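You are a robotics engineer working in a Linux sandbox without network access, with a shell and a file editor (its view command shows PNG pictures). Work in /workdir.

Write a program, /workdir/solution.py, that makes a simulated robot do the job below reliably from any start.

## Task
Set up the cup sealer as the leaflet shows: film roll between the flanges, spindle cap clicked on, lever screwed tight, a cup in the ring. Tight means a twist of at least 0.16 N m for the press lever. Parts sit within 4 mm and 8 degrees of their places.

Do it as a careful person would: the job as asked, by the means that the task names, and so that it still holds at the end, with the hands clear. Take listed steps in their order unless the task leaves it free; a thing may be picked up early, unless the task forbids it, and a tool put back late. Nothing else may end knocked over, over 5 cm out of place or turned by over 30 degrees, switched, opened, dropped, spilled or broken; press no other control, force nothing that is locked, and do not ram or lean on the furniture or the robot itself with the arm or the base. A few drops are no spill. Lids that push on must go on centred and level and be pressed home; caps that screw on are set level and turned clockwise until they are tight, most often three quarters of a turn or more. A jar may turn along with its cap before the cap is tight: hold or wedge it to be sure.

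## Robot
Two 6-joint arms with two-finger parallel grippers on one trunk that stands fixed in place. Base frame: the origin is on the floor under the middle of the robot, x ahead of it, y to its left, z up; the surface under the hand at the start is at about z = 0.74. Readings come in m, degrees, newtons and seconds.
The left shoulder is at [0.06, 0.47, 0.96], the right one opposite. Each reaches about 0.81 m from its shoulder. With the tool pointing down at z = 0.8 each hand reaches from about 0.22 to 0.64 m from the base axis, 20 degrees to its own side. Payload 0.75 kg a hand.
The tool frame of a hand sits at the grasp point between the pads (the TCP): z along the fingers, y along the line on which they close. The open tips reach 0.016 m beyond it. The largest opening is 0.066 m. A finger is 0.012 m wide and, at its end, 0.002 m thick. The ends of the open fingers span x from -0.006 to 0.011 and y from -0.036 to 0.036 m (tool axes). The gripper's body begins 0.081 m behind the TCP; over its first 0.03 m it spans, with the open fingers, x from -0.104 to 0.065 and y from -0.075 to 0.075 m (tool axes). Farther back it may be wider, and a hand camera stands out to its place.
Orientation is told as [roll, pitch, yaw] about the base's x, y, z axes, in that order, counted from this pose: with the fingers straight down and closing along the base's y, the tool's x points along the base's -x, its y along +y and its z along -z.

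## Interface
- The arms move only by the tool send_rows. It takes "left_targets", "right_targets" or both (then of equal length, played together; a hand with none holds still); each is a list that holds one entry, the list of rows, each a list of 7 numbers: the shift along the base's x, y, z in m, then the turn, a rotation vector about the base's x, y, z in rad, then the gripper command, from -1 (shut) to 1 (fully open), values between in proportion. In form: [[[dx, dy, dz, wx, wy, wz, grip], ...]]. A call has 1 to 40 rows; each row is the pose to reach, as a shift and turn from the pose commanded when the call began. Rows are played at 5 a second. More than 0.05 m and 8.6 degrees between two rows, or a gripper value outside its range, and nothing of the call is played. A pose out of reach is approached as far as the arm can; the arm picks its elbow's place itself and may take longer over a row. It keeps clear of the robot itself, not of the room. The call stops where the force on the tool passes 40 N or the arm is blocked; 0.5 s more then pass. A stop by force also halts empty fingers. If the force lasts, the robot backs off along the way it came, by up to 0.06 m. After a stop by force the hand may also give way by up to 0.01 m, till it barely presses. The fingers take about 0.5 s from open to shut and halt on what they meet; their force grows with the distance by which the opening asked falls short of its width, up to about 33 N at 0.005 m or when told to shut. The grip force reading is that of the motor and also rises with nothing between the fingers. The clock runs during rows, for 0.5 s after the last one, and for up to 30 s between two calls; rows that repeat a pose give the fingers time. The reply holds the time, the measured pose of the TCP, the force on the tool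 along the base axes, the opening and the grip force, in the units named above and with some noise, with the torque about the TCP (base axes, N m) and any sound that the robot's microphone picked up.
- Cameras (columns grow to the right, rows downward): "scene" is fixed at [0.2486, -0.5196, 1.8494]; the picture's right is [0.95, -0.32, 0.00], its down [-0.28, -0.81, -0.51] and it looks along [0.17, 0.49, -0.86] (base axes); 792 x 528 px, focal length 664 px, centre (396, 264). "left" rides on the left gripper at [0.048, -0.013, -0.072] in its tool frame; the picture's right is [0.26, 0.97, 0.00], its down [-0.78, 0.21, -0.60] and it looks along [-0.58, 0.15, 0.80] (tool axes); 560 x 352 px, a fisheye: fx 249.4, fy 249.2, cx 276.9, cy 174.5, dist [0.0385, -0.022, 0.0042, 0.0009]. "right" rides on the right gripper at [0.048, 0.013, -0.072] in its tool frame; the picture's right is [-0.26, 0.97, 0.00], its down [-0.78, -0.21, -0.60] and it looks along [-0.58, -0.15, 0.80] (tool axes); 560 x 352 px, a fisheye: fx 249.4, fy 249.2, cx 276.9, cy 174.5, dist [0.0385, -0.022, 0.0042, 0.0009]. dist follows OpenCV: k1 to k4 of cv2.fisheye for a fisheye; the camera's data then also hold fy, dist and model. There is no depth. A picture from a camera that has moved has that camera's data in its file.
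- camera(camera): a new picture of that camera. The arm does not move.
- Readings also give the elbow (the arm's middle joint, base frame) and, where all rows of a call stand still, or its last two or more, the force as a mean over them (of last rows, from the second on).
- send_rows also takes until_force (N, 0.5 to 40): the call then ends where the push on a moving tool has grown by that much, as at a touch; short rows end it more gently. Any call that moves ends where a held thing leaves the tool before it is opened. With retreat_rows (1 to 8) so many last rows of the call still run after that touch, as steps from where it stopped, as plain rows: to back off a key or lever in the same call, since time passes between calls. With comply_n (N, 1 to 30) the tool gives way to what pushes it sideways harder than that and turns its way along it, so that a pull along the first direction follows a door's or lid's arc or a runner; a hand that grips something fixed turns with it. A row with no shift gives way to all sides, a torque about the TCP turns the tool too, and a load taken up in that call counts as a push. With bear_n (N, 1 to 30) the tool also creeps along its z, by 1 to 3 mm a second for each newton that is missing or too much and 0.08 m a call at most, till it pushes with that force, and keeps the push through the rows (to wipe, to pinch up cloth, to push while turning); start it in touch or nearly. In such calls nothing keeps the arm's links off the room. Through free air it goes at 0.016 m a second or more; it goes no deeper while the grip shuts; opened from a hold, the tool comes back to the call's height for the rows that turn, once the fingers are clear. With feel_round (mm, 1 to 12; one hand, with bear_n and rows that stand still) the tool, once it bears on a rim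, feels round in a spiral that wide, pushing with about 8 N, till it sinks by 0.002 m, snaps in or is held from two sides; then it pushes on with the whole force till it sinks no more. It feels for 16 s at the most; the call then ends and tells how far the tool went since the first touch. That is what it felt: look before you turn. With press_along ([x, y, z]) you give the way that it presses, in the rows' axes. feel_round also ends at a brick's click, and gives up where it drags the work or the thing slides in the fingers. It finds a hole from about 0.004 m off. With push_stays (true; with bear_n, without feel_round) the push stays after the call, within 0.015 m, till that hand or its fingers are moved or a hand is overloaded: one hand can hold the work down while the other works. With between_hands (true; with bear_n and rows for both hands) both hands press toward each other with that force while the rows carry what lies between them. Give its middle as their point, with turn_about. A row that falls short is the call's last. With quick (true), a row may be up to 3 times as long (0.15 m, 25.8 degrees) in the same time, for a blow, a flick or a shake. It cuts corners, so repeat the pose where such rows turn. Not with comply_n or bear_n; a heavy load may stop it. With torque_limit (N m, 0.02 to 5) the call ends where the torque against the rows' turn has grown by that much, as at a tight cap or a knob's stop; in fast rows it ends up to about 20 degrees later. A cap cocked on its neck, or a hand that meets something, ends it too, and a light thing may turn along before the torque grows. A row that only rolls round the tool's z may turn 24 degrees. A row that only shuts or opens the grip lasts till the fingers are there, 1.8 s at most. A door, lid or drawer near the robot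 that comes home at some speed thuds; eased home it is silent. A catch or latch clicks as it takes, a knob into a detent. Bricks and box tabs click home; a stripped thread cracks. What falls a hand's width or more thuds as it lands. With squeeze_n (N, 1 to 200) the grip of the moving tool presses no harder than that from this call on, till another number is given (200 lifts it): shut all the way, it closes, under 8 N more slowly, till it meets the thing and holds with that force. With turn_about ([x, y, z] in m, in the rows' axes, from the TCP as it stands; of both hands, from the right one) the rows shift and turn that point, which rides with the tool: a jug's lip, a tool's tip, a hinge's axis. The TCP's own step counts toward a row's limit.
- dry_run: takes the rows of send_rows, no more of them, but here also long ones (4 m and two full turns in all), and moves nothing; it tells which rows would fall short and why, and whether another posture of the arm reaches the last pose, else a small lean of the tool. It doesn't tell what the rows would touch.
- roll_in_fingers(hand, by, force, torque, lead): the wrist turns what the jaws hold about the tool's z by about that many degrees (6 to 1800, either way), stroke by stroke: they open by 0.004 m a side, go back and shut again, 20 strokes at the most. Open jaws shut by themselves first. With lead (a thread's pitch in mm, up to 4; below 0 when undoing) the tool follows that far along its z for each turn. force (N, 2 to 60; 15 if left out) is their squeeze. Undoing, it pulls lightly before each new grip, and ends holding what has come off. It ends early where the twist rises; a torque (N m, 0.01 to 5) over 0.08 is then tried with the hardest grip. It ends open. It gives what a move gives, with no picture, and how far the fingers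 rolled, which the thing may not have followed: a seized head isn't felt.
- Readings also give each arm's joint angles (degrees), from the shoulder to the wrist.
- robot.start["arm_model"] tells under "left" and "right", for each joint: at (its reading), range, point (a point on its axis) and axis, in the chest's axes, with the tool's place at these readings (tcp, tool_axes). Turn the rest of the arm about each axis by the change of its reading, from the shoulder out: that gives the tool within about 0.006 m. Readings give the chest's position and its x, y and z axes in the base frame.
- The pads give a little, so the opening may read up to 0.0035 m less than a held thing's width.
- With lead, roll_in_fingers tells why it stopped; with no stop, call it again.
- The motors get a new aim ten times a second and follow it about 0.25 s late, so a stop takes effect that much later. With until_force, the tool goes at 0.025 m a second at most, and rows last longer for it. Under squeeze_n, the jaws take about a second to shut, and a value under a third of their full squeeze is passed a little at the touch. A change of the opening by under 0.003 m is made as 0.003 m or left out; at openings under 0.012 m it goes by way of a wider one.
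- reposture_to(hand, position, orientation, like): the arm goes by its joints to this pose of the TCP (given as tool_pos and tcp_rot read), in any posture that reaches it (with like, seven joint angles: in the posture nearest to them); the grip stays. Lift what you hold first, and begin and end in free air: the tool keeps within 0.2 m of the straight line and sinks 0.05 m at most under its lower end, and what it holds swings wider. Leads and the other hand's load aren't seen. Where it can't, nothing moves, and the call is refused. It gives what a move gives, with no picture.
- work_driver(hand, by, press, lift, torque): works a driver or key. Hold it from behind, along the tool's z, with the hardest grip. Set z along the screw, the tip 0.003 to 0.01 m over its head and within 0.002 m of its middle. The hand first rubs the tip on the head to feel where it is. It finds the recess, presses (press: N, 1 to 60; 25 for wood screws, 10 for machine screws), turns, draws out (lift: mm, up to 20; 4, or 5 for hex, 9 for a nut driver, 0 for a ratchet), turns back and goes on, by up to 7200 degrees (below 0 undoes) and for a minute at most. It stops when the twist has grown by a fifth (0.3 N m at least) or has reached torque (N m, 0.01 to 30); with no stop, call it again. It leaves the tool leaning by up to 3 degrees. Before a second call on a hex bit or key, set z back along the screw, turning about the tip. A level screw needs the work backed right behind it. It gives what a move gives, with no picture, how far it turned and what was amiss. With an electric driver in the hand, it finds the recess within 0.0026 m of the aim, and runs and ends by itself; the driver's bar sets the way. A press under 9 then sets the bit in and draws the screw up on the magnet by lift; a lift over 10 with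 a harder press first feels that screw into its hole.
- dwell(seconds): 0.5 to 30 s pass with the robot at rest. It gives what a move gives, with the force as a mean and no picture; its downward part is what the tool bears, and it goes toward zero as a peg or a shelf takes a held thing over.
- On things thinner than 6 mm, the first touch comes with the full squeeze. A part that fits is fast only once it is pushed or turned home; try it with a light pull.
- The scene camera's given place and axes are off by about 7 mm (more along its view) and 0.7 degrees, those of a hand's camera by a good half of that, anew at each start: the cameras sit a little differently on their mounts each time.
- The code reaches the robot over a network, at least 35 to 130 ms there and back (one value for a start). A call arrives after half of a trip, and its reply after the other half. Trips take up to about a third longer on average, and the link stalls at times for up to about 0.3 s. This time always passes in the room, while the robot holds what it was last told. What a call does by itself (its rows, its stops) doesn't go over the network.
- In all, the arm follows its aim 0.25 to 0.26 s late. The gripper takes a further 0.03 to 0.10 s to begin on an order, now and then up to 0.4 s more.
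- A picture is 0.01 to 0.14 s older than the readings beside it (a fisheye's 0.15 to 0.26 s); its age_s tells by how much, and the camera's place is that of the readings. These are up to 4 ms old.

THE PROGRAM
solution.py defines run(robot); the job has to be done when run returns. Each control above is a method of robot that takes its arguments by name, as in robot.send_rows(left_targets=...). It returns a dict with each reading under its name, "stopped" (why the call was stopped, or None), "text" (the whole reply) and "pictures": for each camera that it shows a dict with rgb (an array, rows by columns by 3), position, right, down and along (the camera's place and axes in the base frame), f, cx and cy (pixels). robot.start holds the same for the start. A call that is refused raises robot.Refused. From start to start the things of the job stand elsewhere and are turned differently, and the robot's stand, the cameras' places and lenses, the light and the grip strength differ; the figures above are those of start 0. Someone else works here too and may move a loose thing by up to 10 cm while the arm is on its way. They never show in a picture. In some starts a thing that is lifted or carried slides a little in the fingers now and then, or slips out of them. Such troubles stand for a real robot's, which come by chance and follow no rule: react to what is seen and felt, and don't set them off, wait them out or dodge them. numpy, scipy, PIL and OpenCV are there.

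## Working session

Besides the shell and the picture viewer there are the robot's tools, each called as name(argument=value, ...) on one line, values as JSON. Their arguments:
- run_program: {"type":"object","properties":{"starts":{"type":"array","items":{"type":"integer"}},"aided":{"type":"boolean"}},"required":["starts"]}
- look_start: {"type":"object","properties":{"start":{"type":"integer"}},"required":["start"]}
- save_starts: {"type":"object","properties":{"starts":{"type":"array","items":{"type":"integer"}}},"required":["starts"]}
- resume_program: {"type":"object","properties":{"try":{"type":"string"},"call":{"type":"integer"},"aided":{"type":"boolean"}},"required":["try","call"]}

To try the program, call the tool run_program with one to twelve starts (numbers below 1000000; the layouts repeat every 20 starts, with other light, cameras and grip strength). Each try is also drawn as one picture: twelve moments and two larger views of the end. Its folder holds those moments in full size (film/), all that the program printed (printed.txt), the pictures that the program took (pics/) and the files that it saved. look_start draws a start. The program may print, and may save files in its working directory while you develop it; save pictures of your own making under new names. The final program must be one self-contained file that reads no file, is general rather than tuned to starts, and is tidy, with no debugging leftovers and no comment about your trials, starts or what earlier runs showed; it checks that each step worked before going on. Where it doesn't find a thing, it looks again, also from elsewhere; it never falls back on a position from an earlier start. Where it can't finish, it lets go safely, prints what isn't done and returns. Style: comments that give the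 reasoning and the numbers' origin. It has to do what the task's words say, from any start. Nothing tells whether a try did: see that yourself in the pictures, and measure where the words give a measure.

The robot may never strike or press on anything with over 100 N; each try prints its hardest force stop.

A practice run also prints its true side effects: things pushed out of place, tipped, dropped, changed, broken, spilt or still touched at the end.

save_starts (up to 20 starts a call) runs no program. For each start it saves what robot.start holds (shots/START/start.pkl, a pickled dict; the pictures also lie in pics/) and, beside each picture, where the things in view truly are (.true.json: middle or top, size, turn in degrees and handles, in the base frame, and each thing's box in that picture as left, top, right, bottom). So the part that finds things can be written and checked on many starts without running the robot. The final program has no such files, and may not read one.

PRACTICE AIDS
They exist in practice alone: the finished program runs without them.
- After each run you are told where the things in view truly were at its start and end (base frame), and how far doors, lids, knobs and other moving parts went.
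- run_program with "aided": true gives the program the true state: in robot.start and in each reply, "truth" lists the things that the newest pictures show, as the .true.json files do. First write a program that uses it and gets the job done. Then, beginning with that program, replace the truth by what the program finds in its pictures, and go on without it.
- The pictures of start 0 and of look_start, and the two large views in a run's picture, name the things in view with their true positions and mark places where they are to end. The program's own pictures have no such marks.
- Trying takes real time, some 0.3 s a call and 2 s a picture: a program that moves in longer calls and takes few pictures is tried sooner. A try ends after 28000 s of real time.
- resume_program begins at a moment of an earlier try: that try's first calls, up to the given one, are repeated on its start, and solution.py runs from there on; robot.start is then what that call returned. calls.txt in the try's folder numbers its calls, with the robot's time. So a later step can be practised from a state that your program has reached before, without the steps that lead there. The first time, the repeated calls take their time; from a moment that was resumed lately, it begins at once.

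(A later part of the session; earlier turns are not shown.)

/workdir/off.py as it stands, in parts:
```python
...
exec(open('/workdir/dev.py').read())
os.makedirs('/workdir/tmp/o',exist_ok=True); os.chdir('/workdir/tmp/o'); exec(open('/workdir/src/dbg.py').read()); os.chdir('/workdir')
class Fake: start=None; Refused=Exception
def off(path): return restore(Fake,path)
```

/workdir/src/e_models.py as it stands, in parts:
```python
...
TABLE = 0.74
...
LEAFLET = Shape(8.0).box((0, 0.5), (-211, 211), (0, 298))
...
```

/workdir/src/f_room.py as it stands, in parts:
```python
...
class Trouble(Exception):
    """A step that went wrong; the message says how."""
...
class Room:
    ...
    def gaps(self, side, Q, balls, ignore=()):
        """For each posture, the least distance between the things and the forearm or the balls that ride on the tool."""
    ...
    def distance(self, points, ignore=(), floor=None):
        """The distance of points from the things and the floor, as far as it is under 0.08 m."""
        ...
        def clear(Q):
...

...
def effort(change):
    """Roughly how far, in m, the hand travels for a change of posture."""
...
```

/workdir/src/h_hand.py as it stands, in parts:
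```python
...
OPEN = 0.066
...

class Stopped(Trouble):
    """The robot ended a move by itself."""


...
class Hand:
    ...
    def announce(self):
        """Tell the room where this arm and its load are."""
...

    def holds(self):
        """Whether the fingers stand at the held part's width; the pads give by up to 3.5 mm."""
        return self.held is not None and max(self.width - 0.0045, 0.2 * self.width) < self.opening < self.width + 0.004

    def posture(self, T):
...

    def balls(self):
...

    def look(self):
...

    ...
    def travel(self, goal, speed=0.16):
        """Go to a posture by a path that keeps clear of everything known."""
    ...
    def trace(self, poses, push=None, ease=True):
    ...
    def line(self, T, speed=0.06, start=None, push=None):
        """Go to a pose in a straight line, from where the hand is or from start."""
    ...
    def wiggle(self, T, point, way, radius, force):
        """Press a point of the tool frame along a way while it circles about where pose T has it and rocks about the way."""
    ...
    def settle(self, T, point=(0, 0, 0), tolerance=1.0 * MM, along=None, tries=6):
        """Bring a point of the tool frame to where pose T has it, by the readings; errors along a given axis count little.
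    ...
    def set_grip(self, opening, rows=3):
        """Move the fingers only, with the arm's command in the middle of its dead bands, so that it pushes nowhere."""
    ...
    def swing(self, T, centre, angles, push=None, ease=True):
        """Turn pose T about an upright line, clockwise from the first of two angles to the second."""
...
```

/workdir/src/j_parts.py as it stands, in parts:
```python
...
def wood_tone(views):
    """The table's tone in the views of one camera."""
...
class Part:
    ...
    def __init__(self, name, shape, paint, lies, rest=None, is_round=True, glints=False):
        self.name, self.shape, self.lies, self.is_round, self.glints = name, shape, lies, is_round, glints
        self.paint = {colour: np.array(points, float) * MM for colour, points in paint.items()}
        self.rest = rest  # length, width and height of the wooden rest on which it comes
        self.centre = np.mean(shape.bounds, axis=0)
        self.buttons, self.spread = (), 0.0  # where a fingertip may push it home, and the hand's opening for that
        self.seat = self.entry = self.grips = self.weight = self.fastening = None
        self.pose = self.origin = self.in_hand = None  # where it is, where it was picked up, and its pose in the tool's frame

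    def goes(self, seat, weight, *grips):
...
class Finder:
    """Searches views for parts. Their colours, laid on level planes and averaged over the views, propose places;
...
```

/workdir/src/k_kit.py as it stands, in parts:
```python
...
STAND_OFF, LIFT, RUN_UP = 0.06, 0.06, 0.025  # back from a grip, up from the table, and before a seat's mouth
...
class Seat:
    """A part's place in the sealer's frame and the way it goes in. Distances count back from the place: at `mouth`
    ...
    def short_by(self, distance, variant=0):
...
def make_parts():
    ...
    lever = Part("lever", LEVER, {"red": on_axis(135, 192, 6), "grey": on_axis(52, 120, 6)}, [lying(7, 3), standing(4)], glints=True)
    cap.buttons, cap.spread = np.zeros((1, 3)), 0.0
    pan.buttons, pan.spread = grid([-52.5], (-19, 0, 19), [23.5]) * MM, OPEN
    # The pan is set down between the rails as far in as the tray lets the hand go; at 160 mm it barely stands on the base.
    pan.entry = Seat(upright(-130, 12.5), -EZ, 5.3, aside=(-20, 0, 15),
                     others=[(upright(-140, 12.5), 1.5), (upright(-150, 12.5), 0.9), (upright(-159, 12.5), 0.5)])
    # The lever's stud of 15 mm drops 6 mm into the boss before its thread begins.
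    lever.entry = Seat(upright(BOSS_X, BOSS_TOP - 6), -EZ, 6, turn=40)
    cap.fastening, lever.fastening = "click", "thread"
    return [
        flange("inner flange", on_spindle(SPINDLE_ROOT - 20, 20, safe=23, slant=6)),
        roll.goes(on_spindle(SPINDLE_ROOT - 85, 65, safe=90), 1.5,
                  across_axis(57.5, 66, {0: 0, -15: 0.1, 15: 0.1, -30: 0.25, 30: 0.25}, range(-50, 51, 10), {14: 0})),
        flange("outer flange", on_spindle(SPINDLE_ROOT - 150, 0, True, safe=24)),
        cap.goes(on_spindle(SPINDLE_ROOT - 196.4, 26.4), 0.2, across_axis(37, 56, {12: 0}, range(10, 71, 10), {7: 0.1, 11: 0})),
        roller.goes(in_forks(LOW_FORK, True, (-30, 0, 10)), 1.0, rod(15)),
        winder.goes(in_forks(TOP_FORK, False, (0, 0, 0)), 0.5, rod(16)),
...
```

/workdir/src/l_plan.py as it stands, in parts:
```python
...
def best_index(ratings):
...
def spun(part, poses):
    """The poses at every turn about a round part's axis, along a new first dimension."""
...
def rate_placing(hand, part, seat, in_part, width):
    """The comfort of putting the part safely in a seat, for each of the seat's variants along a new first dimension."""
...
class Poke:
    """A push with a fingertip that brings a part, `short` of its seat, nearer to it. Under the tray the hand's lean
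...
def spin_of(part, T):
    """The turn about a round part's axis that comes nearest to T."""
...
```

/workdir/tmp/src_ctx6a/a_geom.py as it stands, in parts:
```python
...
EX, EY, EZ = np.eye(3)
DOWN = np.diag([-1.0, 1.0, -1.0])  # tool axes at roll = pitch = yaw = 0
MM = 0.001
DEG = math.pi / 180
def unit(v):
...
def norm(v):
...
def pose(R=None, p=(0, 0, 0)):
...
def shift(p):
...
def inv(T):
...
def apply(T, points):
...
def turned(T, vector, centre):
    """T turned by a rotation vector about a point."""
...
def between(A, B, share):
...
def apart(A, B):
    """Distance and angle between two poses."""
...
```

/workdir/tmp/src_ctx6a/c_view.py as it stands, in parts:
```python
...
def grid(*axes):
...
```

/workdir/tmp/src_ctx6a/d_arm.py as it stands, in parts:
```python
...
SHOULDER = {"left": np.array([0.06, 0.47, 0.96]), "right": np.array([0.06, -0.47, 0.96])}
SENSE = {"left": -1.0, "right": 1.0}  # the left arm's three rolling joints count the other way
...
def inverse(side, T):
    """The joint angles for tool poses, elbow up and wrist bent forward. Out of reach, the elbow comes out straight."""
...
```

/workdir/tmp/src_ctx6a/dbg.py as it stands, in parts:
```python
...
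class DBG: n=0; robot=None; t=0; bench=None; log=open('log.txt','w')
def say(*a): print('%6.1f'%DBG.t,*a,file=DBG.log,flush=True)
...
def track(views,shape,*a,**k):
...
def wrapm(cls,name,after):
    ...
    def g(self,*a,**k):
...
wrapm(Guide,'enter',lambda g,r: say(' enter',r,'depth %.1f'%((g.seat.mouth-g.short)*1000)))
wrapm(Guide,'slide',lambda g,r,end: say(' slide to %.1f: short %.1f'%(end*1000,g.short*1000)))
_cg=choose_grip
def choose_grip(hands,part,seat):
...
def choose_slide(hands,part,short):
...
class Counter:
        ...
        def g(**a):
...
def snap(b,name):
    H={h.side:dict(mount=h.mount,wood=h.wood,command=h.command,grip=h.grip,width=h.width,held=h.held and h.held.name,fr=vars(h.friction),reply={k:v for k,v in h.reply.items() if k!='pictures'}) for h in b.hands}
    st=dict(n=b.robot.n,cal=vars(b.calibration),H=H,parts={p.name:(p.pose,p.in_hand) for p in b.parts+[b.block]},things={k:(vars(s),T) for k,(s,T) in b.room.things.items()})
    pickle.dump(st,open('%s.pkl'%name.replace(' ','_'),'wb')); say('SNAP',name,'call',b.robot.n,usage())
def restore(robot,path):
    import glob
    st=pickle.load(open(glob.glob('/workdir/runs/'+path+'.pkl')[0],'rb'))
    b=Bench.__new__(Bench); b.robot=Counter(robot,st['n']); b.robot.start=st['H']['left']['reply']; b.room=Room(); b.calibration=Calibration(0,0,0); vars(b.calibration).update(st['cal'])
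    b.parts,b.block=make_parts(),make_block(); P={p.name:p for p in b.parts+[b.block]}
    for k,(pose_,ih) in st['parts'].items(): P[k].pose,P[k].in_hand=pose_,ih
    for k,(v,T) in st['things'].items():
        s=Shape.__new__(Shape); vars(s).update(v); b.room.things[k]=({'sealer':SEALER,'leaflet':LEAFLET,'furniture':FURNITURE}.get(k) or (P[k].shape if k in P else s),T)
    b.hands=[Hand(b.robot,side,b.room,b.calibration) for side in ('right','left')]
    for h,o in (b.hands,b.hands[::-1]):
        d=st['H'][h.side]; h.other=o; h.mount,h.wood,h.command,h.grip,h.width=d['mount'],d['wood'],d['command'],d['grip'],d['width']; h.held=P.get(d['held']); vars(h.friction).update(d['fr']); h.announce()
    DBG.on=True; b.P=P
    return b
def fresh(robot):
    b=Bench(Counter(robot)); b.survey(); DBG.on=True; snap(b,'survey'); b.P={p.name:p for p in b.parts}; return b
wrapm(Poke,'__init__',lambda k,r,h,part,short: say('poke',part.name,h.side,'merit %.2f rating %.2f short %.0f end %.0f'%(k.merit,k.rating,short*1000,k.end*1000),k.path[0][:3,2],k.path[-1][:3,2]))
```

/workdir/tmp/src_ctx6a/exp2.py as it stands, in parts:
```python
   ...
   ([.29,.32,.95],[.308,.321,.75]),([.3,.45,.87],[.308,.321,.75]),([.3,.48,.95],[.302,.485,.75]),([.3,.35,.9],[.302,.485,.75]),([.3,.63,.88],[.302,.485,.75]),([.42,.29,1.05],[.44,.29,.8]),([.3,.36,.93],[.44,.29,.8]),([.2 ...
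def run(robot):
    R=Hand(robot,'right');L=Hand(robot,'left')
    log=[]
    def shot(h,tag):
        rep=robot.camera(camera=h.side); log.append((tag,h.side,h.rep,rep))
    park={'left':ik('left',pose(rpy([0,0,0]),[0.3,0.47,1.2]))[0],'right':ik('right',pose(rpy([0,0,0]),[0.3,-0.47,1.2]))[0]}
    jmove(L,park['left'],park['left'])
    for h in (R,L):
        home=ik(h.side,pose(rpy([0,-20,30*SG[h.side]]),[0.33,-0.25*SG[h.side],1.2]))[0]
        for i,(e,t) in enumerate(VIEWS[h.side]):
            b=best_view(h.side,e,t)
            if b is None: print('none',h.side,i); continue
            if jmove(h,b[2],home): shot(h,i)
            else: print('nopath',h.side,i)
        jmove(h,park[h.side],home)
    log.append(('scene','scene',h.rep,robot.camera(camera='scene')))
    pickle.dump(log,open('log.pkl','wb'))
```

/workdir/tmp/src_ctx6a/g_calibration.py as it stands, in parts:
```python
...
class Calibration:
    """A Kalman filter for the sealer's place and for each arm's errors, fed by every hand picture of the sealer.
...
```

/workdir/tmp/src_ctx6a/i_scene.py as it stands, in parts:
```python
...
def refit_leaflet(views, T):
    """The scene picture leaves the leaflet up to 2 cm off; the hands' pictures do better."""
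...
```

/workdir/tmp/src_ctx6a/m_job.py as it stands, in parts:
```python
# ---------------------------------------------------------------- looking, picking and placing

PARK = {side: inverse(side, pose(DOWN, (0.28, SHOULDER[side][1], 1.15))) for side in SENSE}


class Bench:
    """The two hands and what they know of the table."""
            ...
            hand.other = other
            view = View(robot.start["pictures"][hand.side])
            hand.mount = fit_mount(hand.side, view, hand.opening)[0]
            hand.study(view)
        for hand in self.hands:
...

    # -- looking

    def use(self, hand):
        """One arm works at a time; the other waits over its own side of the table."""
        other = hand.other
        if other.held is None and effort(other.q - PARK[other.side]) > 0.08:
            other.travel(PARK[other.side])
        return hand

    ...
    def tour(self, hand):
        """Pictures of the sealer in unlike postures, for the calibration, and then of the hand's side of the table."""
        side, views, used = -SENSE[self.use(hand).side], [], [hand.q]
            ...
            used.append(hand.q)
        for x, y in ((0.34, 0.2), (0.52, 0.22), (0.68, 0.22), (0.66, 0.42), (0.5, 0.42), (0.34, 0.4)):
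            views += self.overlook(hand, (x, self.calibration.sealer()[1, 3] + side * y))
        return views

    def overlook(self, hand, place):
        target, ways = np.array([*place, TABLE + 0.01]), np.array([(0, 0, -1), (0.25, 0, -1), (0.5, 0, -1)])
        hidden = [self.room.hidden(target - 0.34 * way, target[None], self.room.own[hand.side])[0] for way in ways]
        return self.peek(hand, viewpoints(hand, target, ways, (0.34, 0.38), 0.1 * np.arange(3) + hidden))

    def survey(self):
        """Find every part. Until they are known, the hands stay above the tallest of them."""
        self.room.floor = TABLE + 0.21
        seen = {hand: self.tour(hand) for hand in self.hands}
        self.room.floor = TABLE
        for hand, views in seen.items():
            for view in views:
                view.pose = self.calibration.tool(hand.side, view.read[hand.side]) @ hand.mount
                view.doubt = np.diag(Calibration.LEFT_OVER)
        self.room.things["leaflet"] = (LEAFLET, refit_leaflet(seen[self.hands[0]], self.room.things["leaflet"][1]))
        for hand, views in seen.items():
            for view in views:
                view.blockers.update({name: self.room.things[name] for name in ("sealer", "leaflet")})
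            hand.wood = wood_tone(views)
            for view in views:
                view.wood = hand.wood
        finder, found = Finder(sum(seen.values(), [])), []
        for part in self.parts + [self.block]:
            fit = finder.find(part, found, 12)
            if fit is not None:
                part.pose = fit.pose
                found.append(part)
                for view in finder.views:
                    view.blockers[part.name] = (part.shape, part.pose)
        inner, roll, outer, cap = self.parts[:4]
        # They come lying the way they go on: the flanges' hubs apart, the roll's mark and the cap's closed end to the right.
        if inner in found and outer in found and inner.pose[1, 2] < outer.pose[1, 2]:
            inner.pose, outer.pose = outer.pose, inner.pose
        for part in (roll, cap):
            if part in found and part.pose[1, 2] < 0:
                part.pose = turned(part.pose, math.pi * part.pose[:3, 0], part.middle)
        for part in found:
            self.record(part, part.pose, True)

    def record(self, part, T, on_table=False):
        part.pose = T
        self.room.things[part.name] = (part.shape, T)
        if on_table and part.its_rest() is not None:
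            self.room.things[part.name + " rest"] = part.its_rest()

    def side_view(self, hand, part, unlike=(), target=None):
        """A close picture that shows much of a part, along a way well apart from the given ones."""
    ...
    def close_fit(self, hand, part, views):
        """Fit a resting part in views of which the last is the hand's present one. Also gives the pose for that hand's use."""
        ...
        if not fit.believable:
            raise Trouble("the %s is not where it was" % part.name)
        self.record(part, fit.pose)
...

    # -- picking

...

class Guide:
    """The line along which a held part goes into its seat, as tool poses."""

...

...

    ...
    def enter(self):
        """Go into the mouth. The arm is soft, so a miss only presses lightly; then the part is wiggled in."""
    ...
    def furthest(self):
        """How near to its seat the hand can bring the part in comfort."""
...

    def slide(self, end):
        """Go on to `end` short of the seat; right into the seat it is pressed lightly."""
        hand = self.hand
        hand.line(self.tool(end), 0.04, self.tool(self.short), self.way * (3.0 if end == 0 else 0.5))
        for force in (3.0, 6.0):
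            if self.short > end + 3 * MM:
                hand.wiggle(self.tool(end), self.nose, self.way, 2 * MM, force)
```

```bash
cd /workdir; python3 - <<'EOF'
s=open('src/m_job.py').read()
head=s[:s.index('    # -- picking')]
guide=s[s.index('class Guide:'):]
head=head.replace("# ---------------------------------------------------------------- looking, picking and placing","# ---------------------------------------------------------------- looking")
head=head.replace('''    # -- looking

''','')
a=head.index('    def survey(self):'); b=head.index('    def record(self')
head=head[:a]+'''    def survey(self):
        """Find every part. Until they are known, the hands stay above the tallest of them."""
        self.room.floor = TABLE + 0.21
        seen = {hand: self.tour(hand) + self.sweep(hand) for hand in self.hands}
        self.room.floor = TABLE
        for hand, views in seen.items():
            for view in views:
                view.pose = self.calibration.tool(hand.side, view.read[hand.side]) @ hand.mount
                view.doubt = np.diag(Calibration.LEFT_OVER)
        self.room.things["leaflet"] = (LEAFLET, refit_leaflet(seen[self.hands[0]], self.room.things["leaflet"][1]))
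        for hand, views in seen.items():
            for view in views:
                view.blockers.update({name: self.room.things[name] for name in ("sealer", "leaflet")})
            hand.wood = wood_tone(views)
            for view in views:
                view.wood = hand.wood
        finder = Finder(sum(seen.values(), []))
        for part in self.parts + [self.block]:
            self.find(finder, part)
        inner, _, outer = self.parts[:3]
        # The flanges come lying the way they go on, hubs apart.
        if inner.pose is not None and outer.pose is not None and inner.pose[1, 2] < outer.pose[1, 2]:
            first = inner.pose
            self.record(inner, outer.pose, True)
            self.record(outer, first, True)

    def find(self, finder, part):
        fit = finder.find(part, [p for p in self.parts + [self.block] if p is not part and p.name in self.room.things], 12)
        if fit is None:
            return False
        # The two ends of the roll and of the cap look alike. They come with the roll's mark and the cap's closed end
        # to the right, and a part that has been shifted is taken to point much as it did.
        before = EY if part.pose is None else part.pose[:3, 2]
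        flip = part.ends_alike and fit.pose[:3, 2] @ before < 0
        self.record(part, turned(fit.pose, math.pi * flip * fit.pose[:3, 0], apply(fit.pose, part.centre)), True)
        for view in finder.views:
            view.blockers[part.name] = (part.shape, part.pose)
        return True

    def search(self, part):
        """Look for a part on the table: first round about its last place, then everywhere."""
        self.room.things.pop(part.name, None)
        self.room.floor = TABLE + 0.13
        try:
            if part.pose is not None:
                middle = part.middle[:2]
                hand = self.use(self.nearest(part))
                views = sum((self.overlook(hand, middle + step) for step in grid((-0.07, 0.07), (-0.07, 0.07))[[0, 1, 3, 2]]), [])
                if views and self.find(Finder(views, middle - 0.22, middle + 0.22), part):
                    return
            if not self.find(Finder(self.sweep(self.hands[0], 0.03) + self.sweep(self.hands[1], 0.03)), part):
                raise Trouble("the %s can't be found" % part.name)
        finally:
            self.room.floor = TABLE

    def nearest(self, part):
        return self.hands[int(part.middle[1] > self.calibration.sealer()[1, 3])]

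'''+head[b:]
a=head.index('        for x, y in ((0.34, 0.2)'); b=head.index('    def overlook')
head=head[:a]+'''        return views

    def sweep(self, hand, scatter=0.0):
        """Pictures of the hand's side of the table."""
        places = np.array([(0.34, 0.2), (0.52, 0.22), (0.68, 0.22), (0.66, 0.42), (0.5, 0.42), (0.34, 0.4)])
        places = places * (1, -SENSE[self.use(hand).side]) + (0, self.calibration.sealer()[1, 3])
        return sum((self.overlook(hand, place) for place in self.room.lots.normal(places, scatter)), [])

'''+head[b:]
head=head.replace('''"""Pictures of the sealer in unlike postures, for the calibration, and then of the hand's side of the table."""''','''"""Pictures of the sealer in unlike postures, for the calibration."""''')
head=head.replace('''            raise Trouble("the %s is not where it was" % part.name)''','''            raise Trouble("the %s is not where it was" % part.name)''')
job='''
# ---------------------------------------------------------------- picking, placing and fastening

NEAR_ENOUGH = 2.5 * MM  # of the 4 mm that the task allows; the pictures measure to about 1.5 mm
TIGHT = 0.16  # N m


class Job(Bench):
    """The steps that bring a part from the table into its seat."""

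    # -- picking

    def take(self, hand, part, grips, in_part, views):
        """Grip a part that has just been seen in these views."""
        back = shift((0, 0, -STAND_OFF))
        hand.grip = grips.opening
        self.use(hand).travel(hand.posture(part.pose @ in_part @ back))
        tool = self.close_fit(hand, part, views + [hand.look()]) @ in_part
        hand.line(tool @ shift((0, 0, -0.03)))
        hand.settle(tool @ shift((0, 0, -0.03)), along=tool[:3, 2], tolerance=1.5 * MM, tries=2)
        hand.line(tool, 0.03)
        hand.settle(tool, tolerance=1.5 * MM, tries=2)
        hand.set_grip(0.0, 6)
        hand.held, hand.width, part.in_hand = part, grips.width, inv(in_part)
        part.in_hand[[0, 2], 3] += apply(inv(hand.tool), tool[:3, 3])[[0, 2]]
        if not hand.holds():
            raise Trouble("the fingers closed to %.0f mm on the %s" % (hand.opening / MM, part.name))

    def let_go(self, hand):
        hand.held = None
        hand.set_grip(min(max(hand.width, hand.opening) + 0.012, OPEN), 4)
        hand.line(hand.tool @ shift((0, 0, -STAND_OFF)), 0.05)

    def check_hold(self, hand, views, doubt=1.0):
        """Find how the held part sits in the fingers. The pictures are true to the sealer, so what the hand's own
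        readings err by is taken up here too."""
        part, tool, carried = hand.held, hand.tool, []
        if not hand.holds():
            raise Trouble("the %s has slipped out of the fingers" % part.name)
        for view in views:
            # The hand may have moved since a picture was taken; the picture moves with it.
            move = tool @ inv(self.calibration.tool(hand.side, view.read[hand.side]))
            carried.append(copy.copy(view))
            carried[-1].pose = move @ view.pose
            carried[-1].blockers = {name: (shape, move @ T) for name, (shape, T) in view.blockers.items()}
        # Flat pads leave it free to slide along them and to turn about the line on which they close.
        spread = np.diag([1.5 * DEG, 3 * DEG * doubt, 1.5 * DEG, 2.5 * MM * doubt, 1.2 * MM, 2.5 * MM * doubt])
        fit = track(carried, part.shape, tool, spread, part.in_hand, (part.name,))
        if fit.share < 0.45 and doubt == 1 and self.check_hold(hand, views, 3.0):
            return True
        if fit.share < (0.35 if doubt == 1 else 0.5) or fit.support < 15:
            return False
        part.in_hand = inv(tool) @ fit.pose
        hand.announce()
        return True

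    def watch(self, hand, target):
        """Have the idle hand look at the held part from two sides, and then make way."""
        views = [hand.look()]
        for _ in range(2):
            views += self.side_view(hand.other, hand.held, [unit(target - v.pose[:3, 3]) for v in views[1:]], target)
        self.use(hand)
        if not self.check_hold(hand, views):
            raise Trouble("the %s is not in the fingers as it was" % hand.held.name)

    def pick(self, part, seat):
        rating, hand, grips, in_part = choose_grip(self.hands, part, seat)
        if rating > -1:
            views = self.side_view(self.use(hand), part, [(part.pose @ in_part @ hand.mount)[:3, 2]]) or [hand.look()]
            self.close_fit(hand, part, views)
            rating, hand, grips, in_part = choose_grip([hand], part, seat)
        if rating < -1:
            raise Trouble("no grip serves for the %s" % part.name)
        self.take(hand, part, grips, in_part, views)
        part.origin = part.pose
        hand.friction.doubt(0.2 * DEG)
        hand.line(shift(EZ * LIFT) @ hand.tool, 0.04)
        self.check_hold(hand, [hand.look()])
        return hand

    # -- placing

    def put(self, hand, seat):
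        """Put the held part in the mouth of a seat; gives the guide along which it goes on."""
        part = hand.held
        ratings = rate_placing(hand, part, seat, spun(part, inv(part.in_hand)[None]), hand.width)[..., 0]
        variant, k = best_index(ratings)
        if ratings[variant, k] < -0.2:
            raise Trouble("held like this, the %s can't be put in" % part.name)
        guide = Guide(hand, seat, spun(part, np.eye(4)[None])[k, 0], variant)
        self.use(hand).travel(hand.posture(shift(self.calibration.sealer()[:3, :3] @ seat.aside) @ guide.tool(seat.mouth + RUN_UP)))
        for attempt in range(3):
            self.watch(hand, apply(part.pose, seat.nose))
            if seat.aside.any():
                hand.line(guide.tool(seat.mouth + RUN_UP), 0.04)
            hand.line(guide.tool(seat.mouth + 0.006), 0.03)
            hand.settle(guide.tool(seat.mouth + 0.006), guide.nose, along=guide.way, tries=4)
            if guide.enter() and (not seat.turn or guide.catch_thread()):
                return guide
            hand.line(guide.tool(seat.mouth + RUN_UP), 0.03)
        raise Trouble("the %s doesn't go in" % part.name)

    def set_down(self, hand, seat):
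        part = hand.held
        self.put(hand, seat).slide(0.0, 1.0)
        self.let_go(hand)
        self.record(part, part.pose, True)

    def turn_round(self, part):
        """Set a part down again, turned so that a grip serves for putting it in."""
        trial, places, back = copy.copy(part), [], inv(self.calibration.sealer())
        for x, y, yaw in grid((-0.04, 0, 0.04, 0.08), (-0.04, 0, 0.04), np.arange(60, 301, 30) * DEG):
            trial.pose = shift((x, y, 0)) @ turned(part.pose, yaw * EZ, part.middle)
            points = apply(trial.pose, part.shape.balls[:, :3]) + 0.02 * EZ
            if self.room.distance(np.r_[points, points - 0.012 * EZ], (part.name, "furniture"), -1).min() > 0.015:
                places.append((back @ trial.pose, min(1.0, choose_grip(self.hands, trial, part.entry)[0]) - 2 * math.hypot(x, y)))
        places = sorted((place for place in places if place[1] > 0), key=lambda place: -place[1])[:12]
        if not places:
            raise Trouble("no grip serves for the %s, however it lies" % part.name)
        seat = Seat(places[0][0], -EZ, 0, others=places[1:])
        self.set_down(self.pick(part, seat), seat)

    def bring(self, part):
        """Take a part from the table and leave it in its seat, or safely on the way into it."""
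        hand = next((hand for hand in self.hands if hand.held is part), None)
        if hand is None:
            if not part.is_round and choose_grip(self.hands, part, part.entry)[0] < 0.3:
                self.turn_round(part)
            hand = self.pick(part, part.entry)
        guide = self.put(hand, part.entry)
        if part.fastening != "thread":
            if part.entry is not part.seat:
                guide.slide(0.0, 1.0)
                guide = Guide(hand, part.seat, np.eye(4))
            guide.slide(guide.furthest())
        self.let_go(hand)

    # -- bringing it home

    def miss(self, part):
        """How far a part is short of its seat, how far aside of the way into it, and by what angle it is tilted."""
        sealer = self.calibration.sealer()
        place, way = sealer @ part.seat.place, sealer[:3, :3] @ part.seat.way
        miss = apply(place, part.centre) - part.middle
        tilt = math.acos(min(1.0, abs(place[:3, 2] @ part.pose[:3, 2]))) if part.is_round else apart(place, part.pose)[1]
        return miss @ way, norm(miss - way * (miss @ way)), tilt

    def on_its_way(self, part):
        """Whether a part is so far into its seat that it stays there when let go."""
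        short, aside, tilt = self.miss(part)
        return -0.008 < short < part.seat.safe + 0.006 and aside < 0.012 and tilt < 15 * DEG

    def measure(self, hand, part, doubt=1.0):
        """Fit a part that is on its way in the hand's present picture and one from aside; gives these views."""
        views = [hand.look()]
        for _ in range(3):
            views += self.side_view(hand, part, [unit(part.middle - view.pose[:3, 3]) for view in views])
            fit = part.fit(views, part.pose, *np.array([3 * MM, 3 * DEG, 3 * MM, 3 * DEG]) * doubt)
            if fit.believable:
                self.record(part, fit.pose)
                return views
            doubt = 2.5
        raise Trouble("the %s isn't seen where it was put" % part.name)

    def poke(self, part, short, views):
        """Push a part on with a fingertip."""
        poke = max((Poke(hand, part, short) for hand in self.hands), key=lambda poke: poke.merit)
        if poke.merit < -1:
            raise Trouble("neither hand can push the %s further" % part.name)
        hand, planned = self.use(poke.hand), part.pose
        hand.set_grip(part.spread)
        before, back = shift(-Poke.GAP * poke.way), shift((0, 0, -STAND_OFF))
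        hand.travel(hand.posture(before @ poke.path[0] @ back))
        change = shift(apply(self.close_fit(hand, part, views + [hand.look()]), part.centre) - apply(planned, part.centre))
        path = [change @ T for T in poke.path]
        hand.line(before @ path[0], 0.04)
        hand.settle(before @ path[0], tolerance=1.5 * MM, tries=2)
        hand.trace([before @ path[0]] + [between(a, b, share) for a, b in zip([before @ path[0]] + path, path) for share in (0.5, 1)], poke.way)
        if poke.end == 0:
            press_home(hand, part, path[-1], poke.way, 39)
        self.record(part, shift((short - poke.end) * poke.way) @ part.pose)
        hand.line(before @ path[-1], 0.03)
        hand.line(before @ path[-1] @ back, 0.04)
        return hand

    def slide_on(self, part, short, views):
        """Take a part further by a new grip."""
        rating, end, hand, grips, in_part = choose_slide(self.hands, part, short)
        if rating < -1:
            raise Trouble("neither hand can take the %s further" % part.name)
        self.take(hand, part, grips, in_part, views)
        Guide(hand, part.seat, spin_of(part, inv(self.calibration.sealer() @ part.seat.place) @ part.pose)).slide(end)
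        self.let_go(hand)
        return hand

    def screw(self, part, short, views):
        """Turn the lever in by strokes from the side, as no hand reaches it from above.

        Once it is home the pads slip on its handle at 0.2 to 0.3 N m, which is tight and strips nothing. The twist is what
        the motors give at the end of a stroke beyond what they give for the same stroke with open fingers."""
        angle, hand, in_part = choose_stroke(self.hands, part)
        grips = part.grips[0]
        self.take(hand, part, grips, in_part, views)
        start, centre = hand.tool, part.middle
        hand.held = None

        def stroke(opening):
            hand.set_grip(opening)
            hand.swing(start, centre, (0, angle), np.zeros(3), ease=False)
            torque = hand.torque(centre)
            if opening == 0 and abs(hand.opening - grips.width) > 0.004:
                raise Trouble("the fingers have missed the %s" % part.name)
            hand.set_grip(grips.width + 0.013, 2)
            hand.swing(start, centre, (angle, 0))
            return torque

        idle, twists = np.mean([stroke(grips.width + 0.013) for _ in range(4)]), []
        # Its pitch is 1.5 mm; two more turns allow for slip and for the doubt in `short`.
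        while len(twists) * angle < 2 * math.pi * (max(short, 0) / (1.5 * MM) + 2) and not part.fastened:
            twists.append(stroke(0.0) - idle)
            part.fastened = len(twists) >= 4 and np.mean(twists[-4:]) > TIGHT + 0.01 and min(twists[-4:]) > 0.5 * TIGHT
        self.record(part, self.calibration.sealer() @ part.seat.short_by(0))
        self.let_go(hand)
        return hand

    def finish(self, part):
        """Bring home a part that is on its way, until the pictures show it there."""
        hand = next((hand for hand in self.hands if not hand.parked()), self.nearest(part))
        for _ in range(6):
            views = self.measure(hand, part)
            short, aside, tilt = self.miss(part)
            if not self.on_its_way(part):
                raise Trouble("the %s has not stayed in its place" % part.name)
            if short < NEAR_ENOUGH and aside < 0.005 and tilt < 8 * DEG and (part.fastened or not part.fastening):
                return
            step = self.screw if part.fastening == "thread" else self.poke if len(part.buttons) else self.slide_on
            part.fastened &= part.fastening != "thread"
            hand = step(part, max(short, MM), views)
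        raise Trouble("the %s doesn't come home" % part.name)

    # -- after a trouble

    def free_hands(self, put_back):
        """Let go of what is lost or safe. A part that is still carried is drawn clear and, if so told, put back."""
        for hand in self.hands:
            part = hand.held
            if part is None:
                if self.room.gaps(hand.side, hand.q, hand.balls())[0] < 0.015:
                    hand.line(hand.tool @ shift((0, 0, -STAND_OFF)), 0.05)
            elif not hand.holds() or self.on_its_way(part) or part.origin is None or apart(part.origin, part.pose)[0] < 0.01:
                self.let_go(hand)
            else:
                short, aside, _ = self.miss(part)
                if aside < 0.015 and short < part.seat.mouth + RUN_UP:
                    way = self.calibration.sealer()[:3, :3] @ part.seat.way
                    hand.line(shift(way * (short - part.seat.mouth - RUN_UP)) @ hand.tool, 0.03)
                if put_back:
                    self.set_down(hand, Seat(inv(self.calibration.sealer()) @ part.origin, -EZ, 0))

    def locate(self, part):
        """Find a part again that no hand holds."""
        if part.pose is not None:
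            try:
                self.measure(self.use(self.nearest(part)), part, 2.0)
                return
            except Trouble:
                pass
        self.search(part)

    def install(self, part):
        for attempt in range(7):
            try:
                if attempt:
                    self.free_hands(put_back=attempt % 2 == 0)
                if (attempt or part.pose is None) and all(hand.held is None for hand in self.hands):
                    self.locate(part)
                if not self.on_its_way(part):
                    self.bring(part)
                return self.finish(part)
            except Trouble as trouble:
                print("%s: %s" % (part.name, trouble))
        raise Trouble("giving up on the %s" % part.name)

    def clear_away(self):
        """Leave nothing in the fingers and both hands well clear."""
        for _ in range(3):
            try:
                self.free_hands(put_back=True)
                for hand in self.hands:
                    self.use(hand)
                return
            except Trouble as trouble:
                print("clearing away: %s" % trouble)


def press_home(hand, part, tool, way, most):
    """Press a part that has arrived lightly or, if it clicks, harder and harder until that is heard."""
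    if part.fastening != "click":
        return hand.trace([shift(2 * MM * way) @ tool] * 4, 2.5 * way)
    for force in range(6, most + 1, 3):
        part.fastened |= any("snap" in sound or "click" in sound for sound in hand.sounds)
        if part.fastened or (hand.tool[:3, 3] - tool[:3, 3]) @ way > 0.005:  # beyond its seat, the fingers are slipping
            break
        hand.trace([tool] * 5, force * way)
    part.fastened |= any("snap" in sound or "click" in sound for sound in hand.sounds)


'''
guide=guide.replace('''    def slide(self, end):
        """Go on to `end` short of the seat; right into the seat it is pressed lightly."""
        hand = self.hand
        hand.line(self.tool(end), 0.04, self.tool(self.short), self.way * (3.0 if end == 0 else 0.5))
        for force in (3.0, 6.0):
            if self.short > end + 3 * MM:
                hand.wiggle(self.tool(end), self.nose, self.way, 2 * MM, force)
''','''    def slide(self, end, force=3.0):
        """Go on to `end` short of the seat; right into the seat it is pressed with some force."""
        hand = self.hand
        hand.sounds.clear()
        hand.line(self.tool(end), 0.04, self.tool(self.short), self.way * (force if end == 0 else 0.5))
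        if self.seat is self.part.seat and self.part.fastening == "click" and self.short < 0.006:
            return press_home(hand, self.part, self.tool(0), self.way, 21)  # the pads slip at about 20 N
        for factor in (1, 2):
            if self.short > end + 3 * MM:
                hand.wiggle(self.tool(end), self.nose, self.way, 2 * MM, factor * force)

    def catch_thread(self):
        """Give a screw its first turn, and try with a light pull whether its thread has caught."""
        hand, start, centre, angle = self.hand, self.tool(self.short), self.part.middle, self.seat.turn * DEG
        hand.swing(start, centre, (0, angle), 2.0 * self.way)
        pressed = hand.tool
        hand.line(shift(-0.006 * self.way) @ pressed, 0.015, pressed, -0.5 * self.way)
        return (pressed[:3, 3] - hand.tool[:3, 3]) @ self.way < 0.003
''')
run='''

def run(robot):
    job = Job(robot)
    left = list(job.parts)
    try:
        job.survey()
        while left:
            job.install(left[0])
            print("done: %s" % left.pop(0).name)
    except Trouble as trouble:
        print("%s; not done: %s" % (trouble, ", ".join(part.name for part in left)))
    job.clear_away()
'''
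open('src/m_bench.py','w').write(head.rstrip()+'\n\n')
open('src/n_job.py','w').write(job+guide.rstrip()+'\n'+run)
import os; os.remove('src/m_job.py')
def sub(f,a,b):
    s=open(f).read(); assert s.count(a)==1,(f,a,s.count(a)); open(f,'w').write(s.replace(a,b))
sub('src/j_parts.py','''self.weight = self.fastening = None
''','''self.weight = self.fastening = None
        self.ends_alike = self.fastened = False
''')
sub('src/k_kit.py','''    cap.fastening, lever''','''    roll.ends_alike = cap.ends_alike = True
    cap.fastening, lever''')
sub('src/m_bench.py','''        if other.held is None and effort(other.q - PARK[other.side]) > 0.08:''','''        if other.held is None and not other.parked():''')
sub('src/m_bench.py','''PARK = {side: inverse(side, pose(DOWN, (0.28, SHOULDER[side][1], 1.15))) for side in SENSE}


''','')
sub('src/h_hand.py','''

class Stopped''','''PARK = {side: inverse(side, pose(DOWN, (0.28, SHOULDER[side][1], 1.15))) for side in SENSE}


class Stopped''')
sub('src/h_hand.py','''    def holds(self):''','''    def parked(self):
        return effort(self.q - PARK[self.side]) < 0.08

    def holds(self):''')
# dev hooks
D='src/dbg.py'
sub(D,"b=Bench.__new__(Bench)","b=Job.__new__(Job)")
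sub(D,"b=Bench(Counter(robot))","b=Job(Counter(robot))")
sub(D,"wrapm(Guide,'slide',lambda g,r,end:","wrapm(Guide,'slide',lambda g,r,end,*a:")
sub(D,"parts={p.name:(p.pose,p.in_hand) for p in b.parts+[b.block]}","parts={p.name:(p.pose,p.in_hand) for p in b.parts+[b.block]},more={p.name:(p.origin,p.fastened) for p in b.parts}")
sub(D,"    for k,(v,T) in st['things']","    for k,(o,f) in st.get('more',{}).items(): P[k].origin,P[k].fastened=o,f\n    for k,(v,T) in st['things']")
open(D,'a').write('''
wrapm(Job,'measure',lambda b,r,h,p,*a: say('MEASURE',p.name,'short %.1f aside %.1f tilt %.1f'%tuple(np.array(b.miss(p))/(MM,MM,DEG))))
wrapm(Hand,'torque',lambda h,r,c: say('  torque %.2f'%r))
wrapm(Guide,'catch_thread',lambda g,r: say(' thread caught',r,'short %.1f'%(g.short*1000)))
_cst=choose_stroke
def choose_stroke(hands,part):
    r=_cst(hands,part); say('stroke %.0f'%(r[0]/DEG),r[1].side,'p',r[2][:3,3]*1000,'z',r[2][:3,2]); return r
_print=print
def print(*a,**k):
    _print(*a,**k)
    if 'file' not in k: say('PRINT',*a, '|', '<'.join(f.name for f in traceback.extract_tb(__import__('sys').exc_info()[2])[::-1]))
_install=Job.install
def install(b,p):
    DBG.on=True; snap(b,p.name); say('=====',p.name); _install(b,p)
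Job.install=install
_init=Bench.__init__
Bench.__init__=lambda b,robot: _init(b,robot if isinstance(robot,Counter) else Counter(robot))
def rest_from(b,names):
    try:
        for n in names: b.install(b.P[n])
        snap(b,'end')
    except Trouble as t: print('FAILED',t)
    b.clear_away()
''')
EOF
grep -n "m_job" *.py *.sh; cat dev.py | head; cat > src/try1.py <<'EOF'
def run(robot):
    b=fresh(robot); rest_from(b,['roller','winder','pan','ring','cup','lever'])
EOF
./build.sh src/dbg.py src/try1.py; python3 - <<'EOF'
exec(open('/workdir/off.py').read())
import time
b=off('023*/s2'); p=b.P['lever']; p.pose=b.calibration.sealer()@p.seat.short_by(.009); b.room.things['lever']=(p.shape,p.pose)
t=time.time(); r=choose_stroke(b.hands,p); print(r[0]/DEG,r[1].side,r[2].round(3),time.time()-t)
EOF
```

```text
# dev helpers: loads src modules into this namespace
import pickle,json,sys,os,time,glob
for f in ['head']+sorted(os.path.basename(p)[:-3] for p in glob.glob('/workdir/src/[a-z]_*.py')):
    exec(compile(open(f'/workdir/src/{f}.py').read(),f'/workdir/src/{f}.py','exec'))
from PIL import Image, ImageDraw
from mont import mont
np.set_printoptions(precision=4,suppress=True,linewidth=170)
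def overlay(view,items,scale=2,crop=None,flip=True,ignore=()):
    im=cv2.resize(view.rgb,None,fx=scale,fy=scale,interpolation=cv2.INTER_CUBIC).copy()
    cols=[(0,255,0),(255,0,255),(0,255,255),(255,255,0),(255,60,60),(80,120,255)]
70.0 left [[-0.5  0.2  0.9 -0. ]
 [ 0.1  1.  -0.1  0. ]
 [-0.9  0.  -0.5  0.1]
 [ 0.   0.   0.   1. ]] 0.5400481224060059
```

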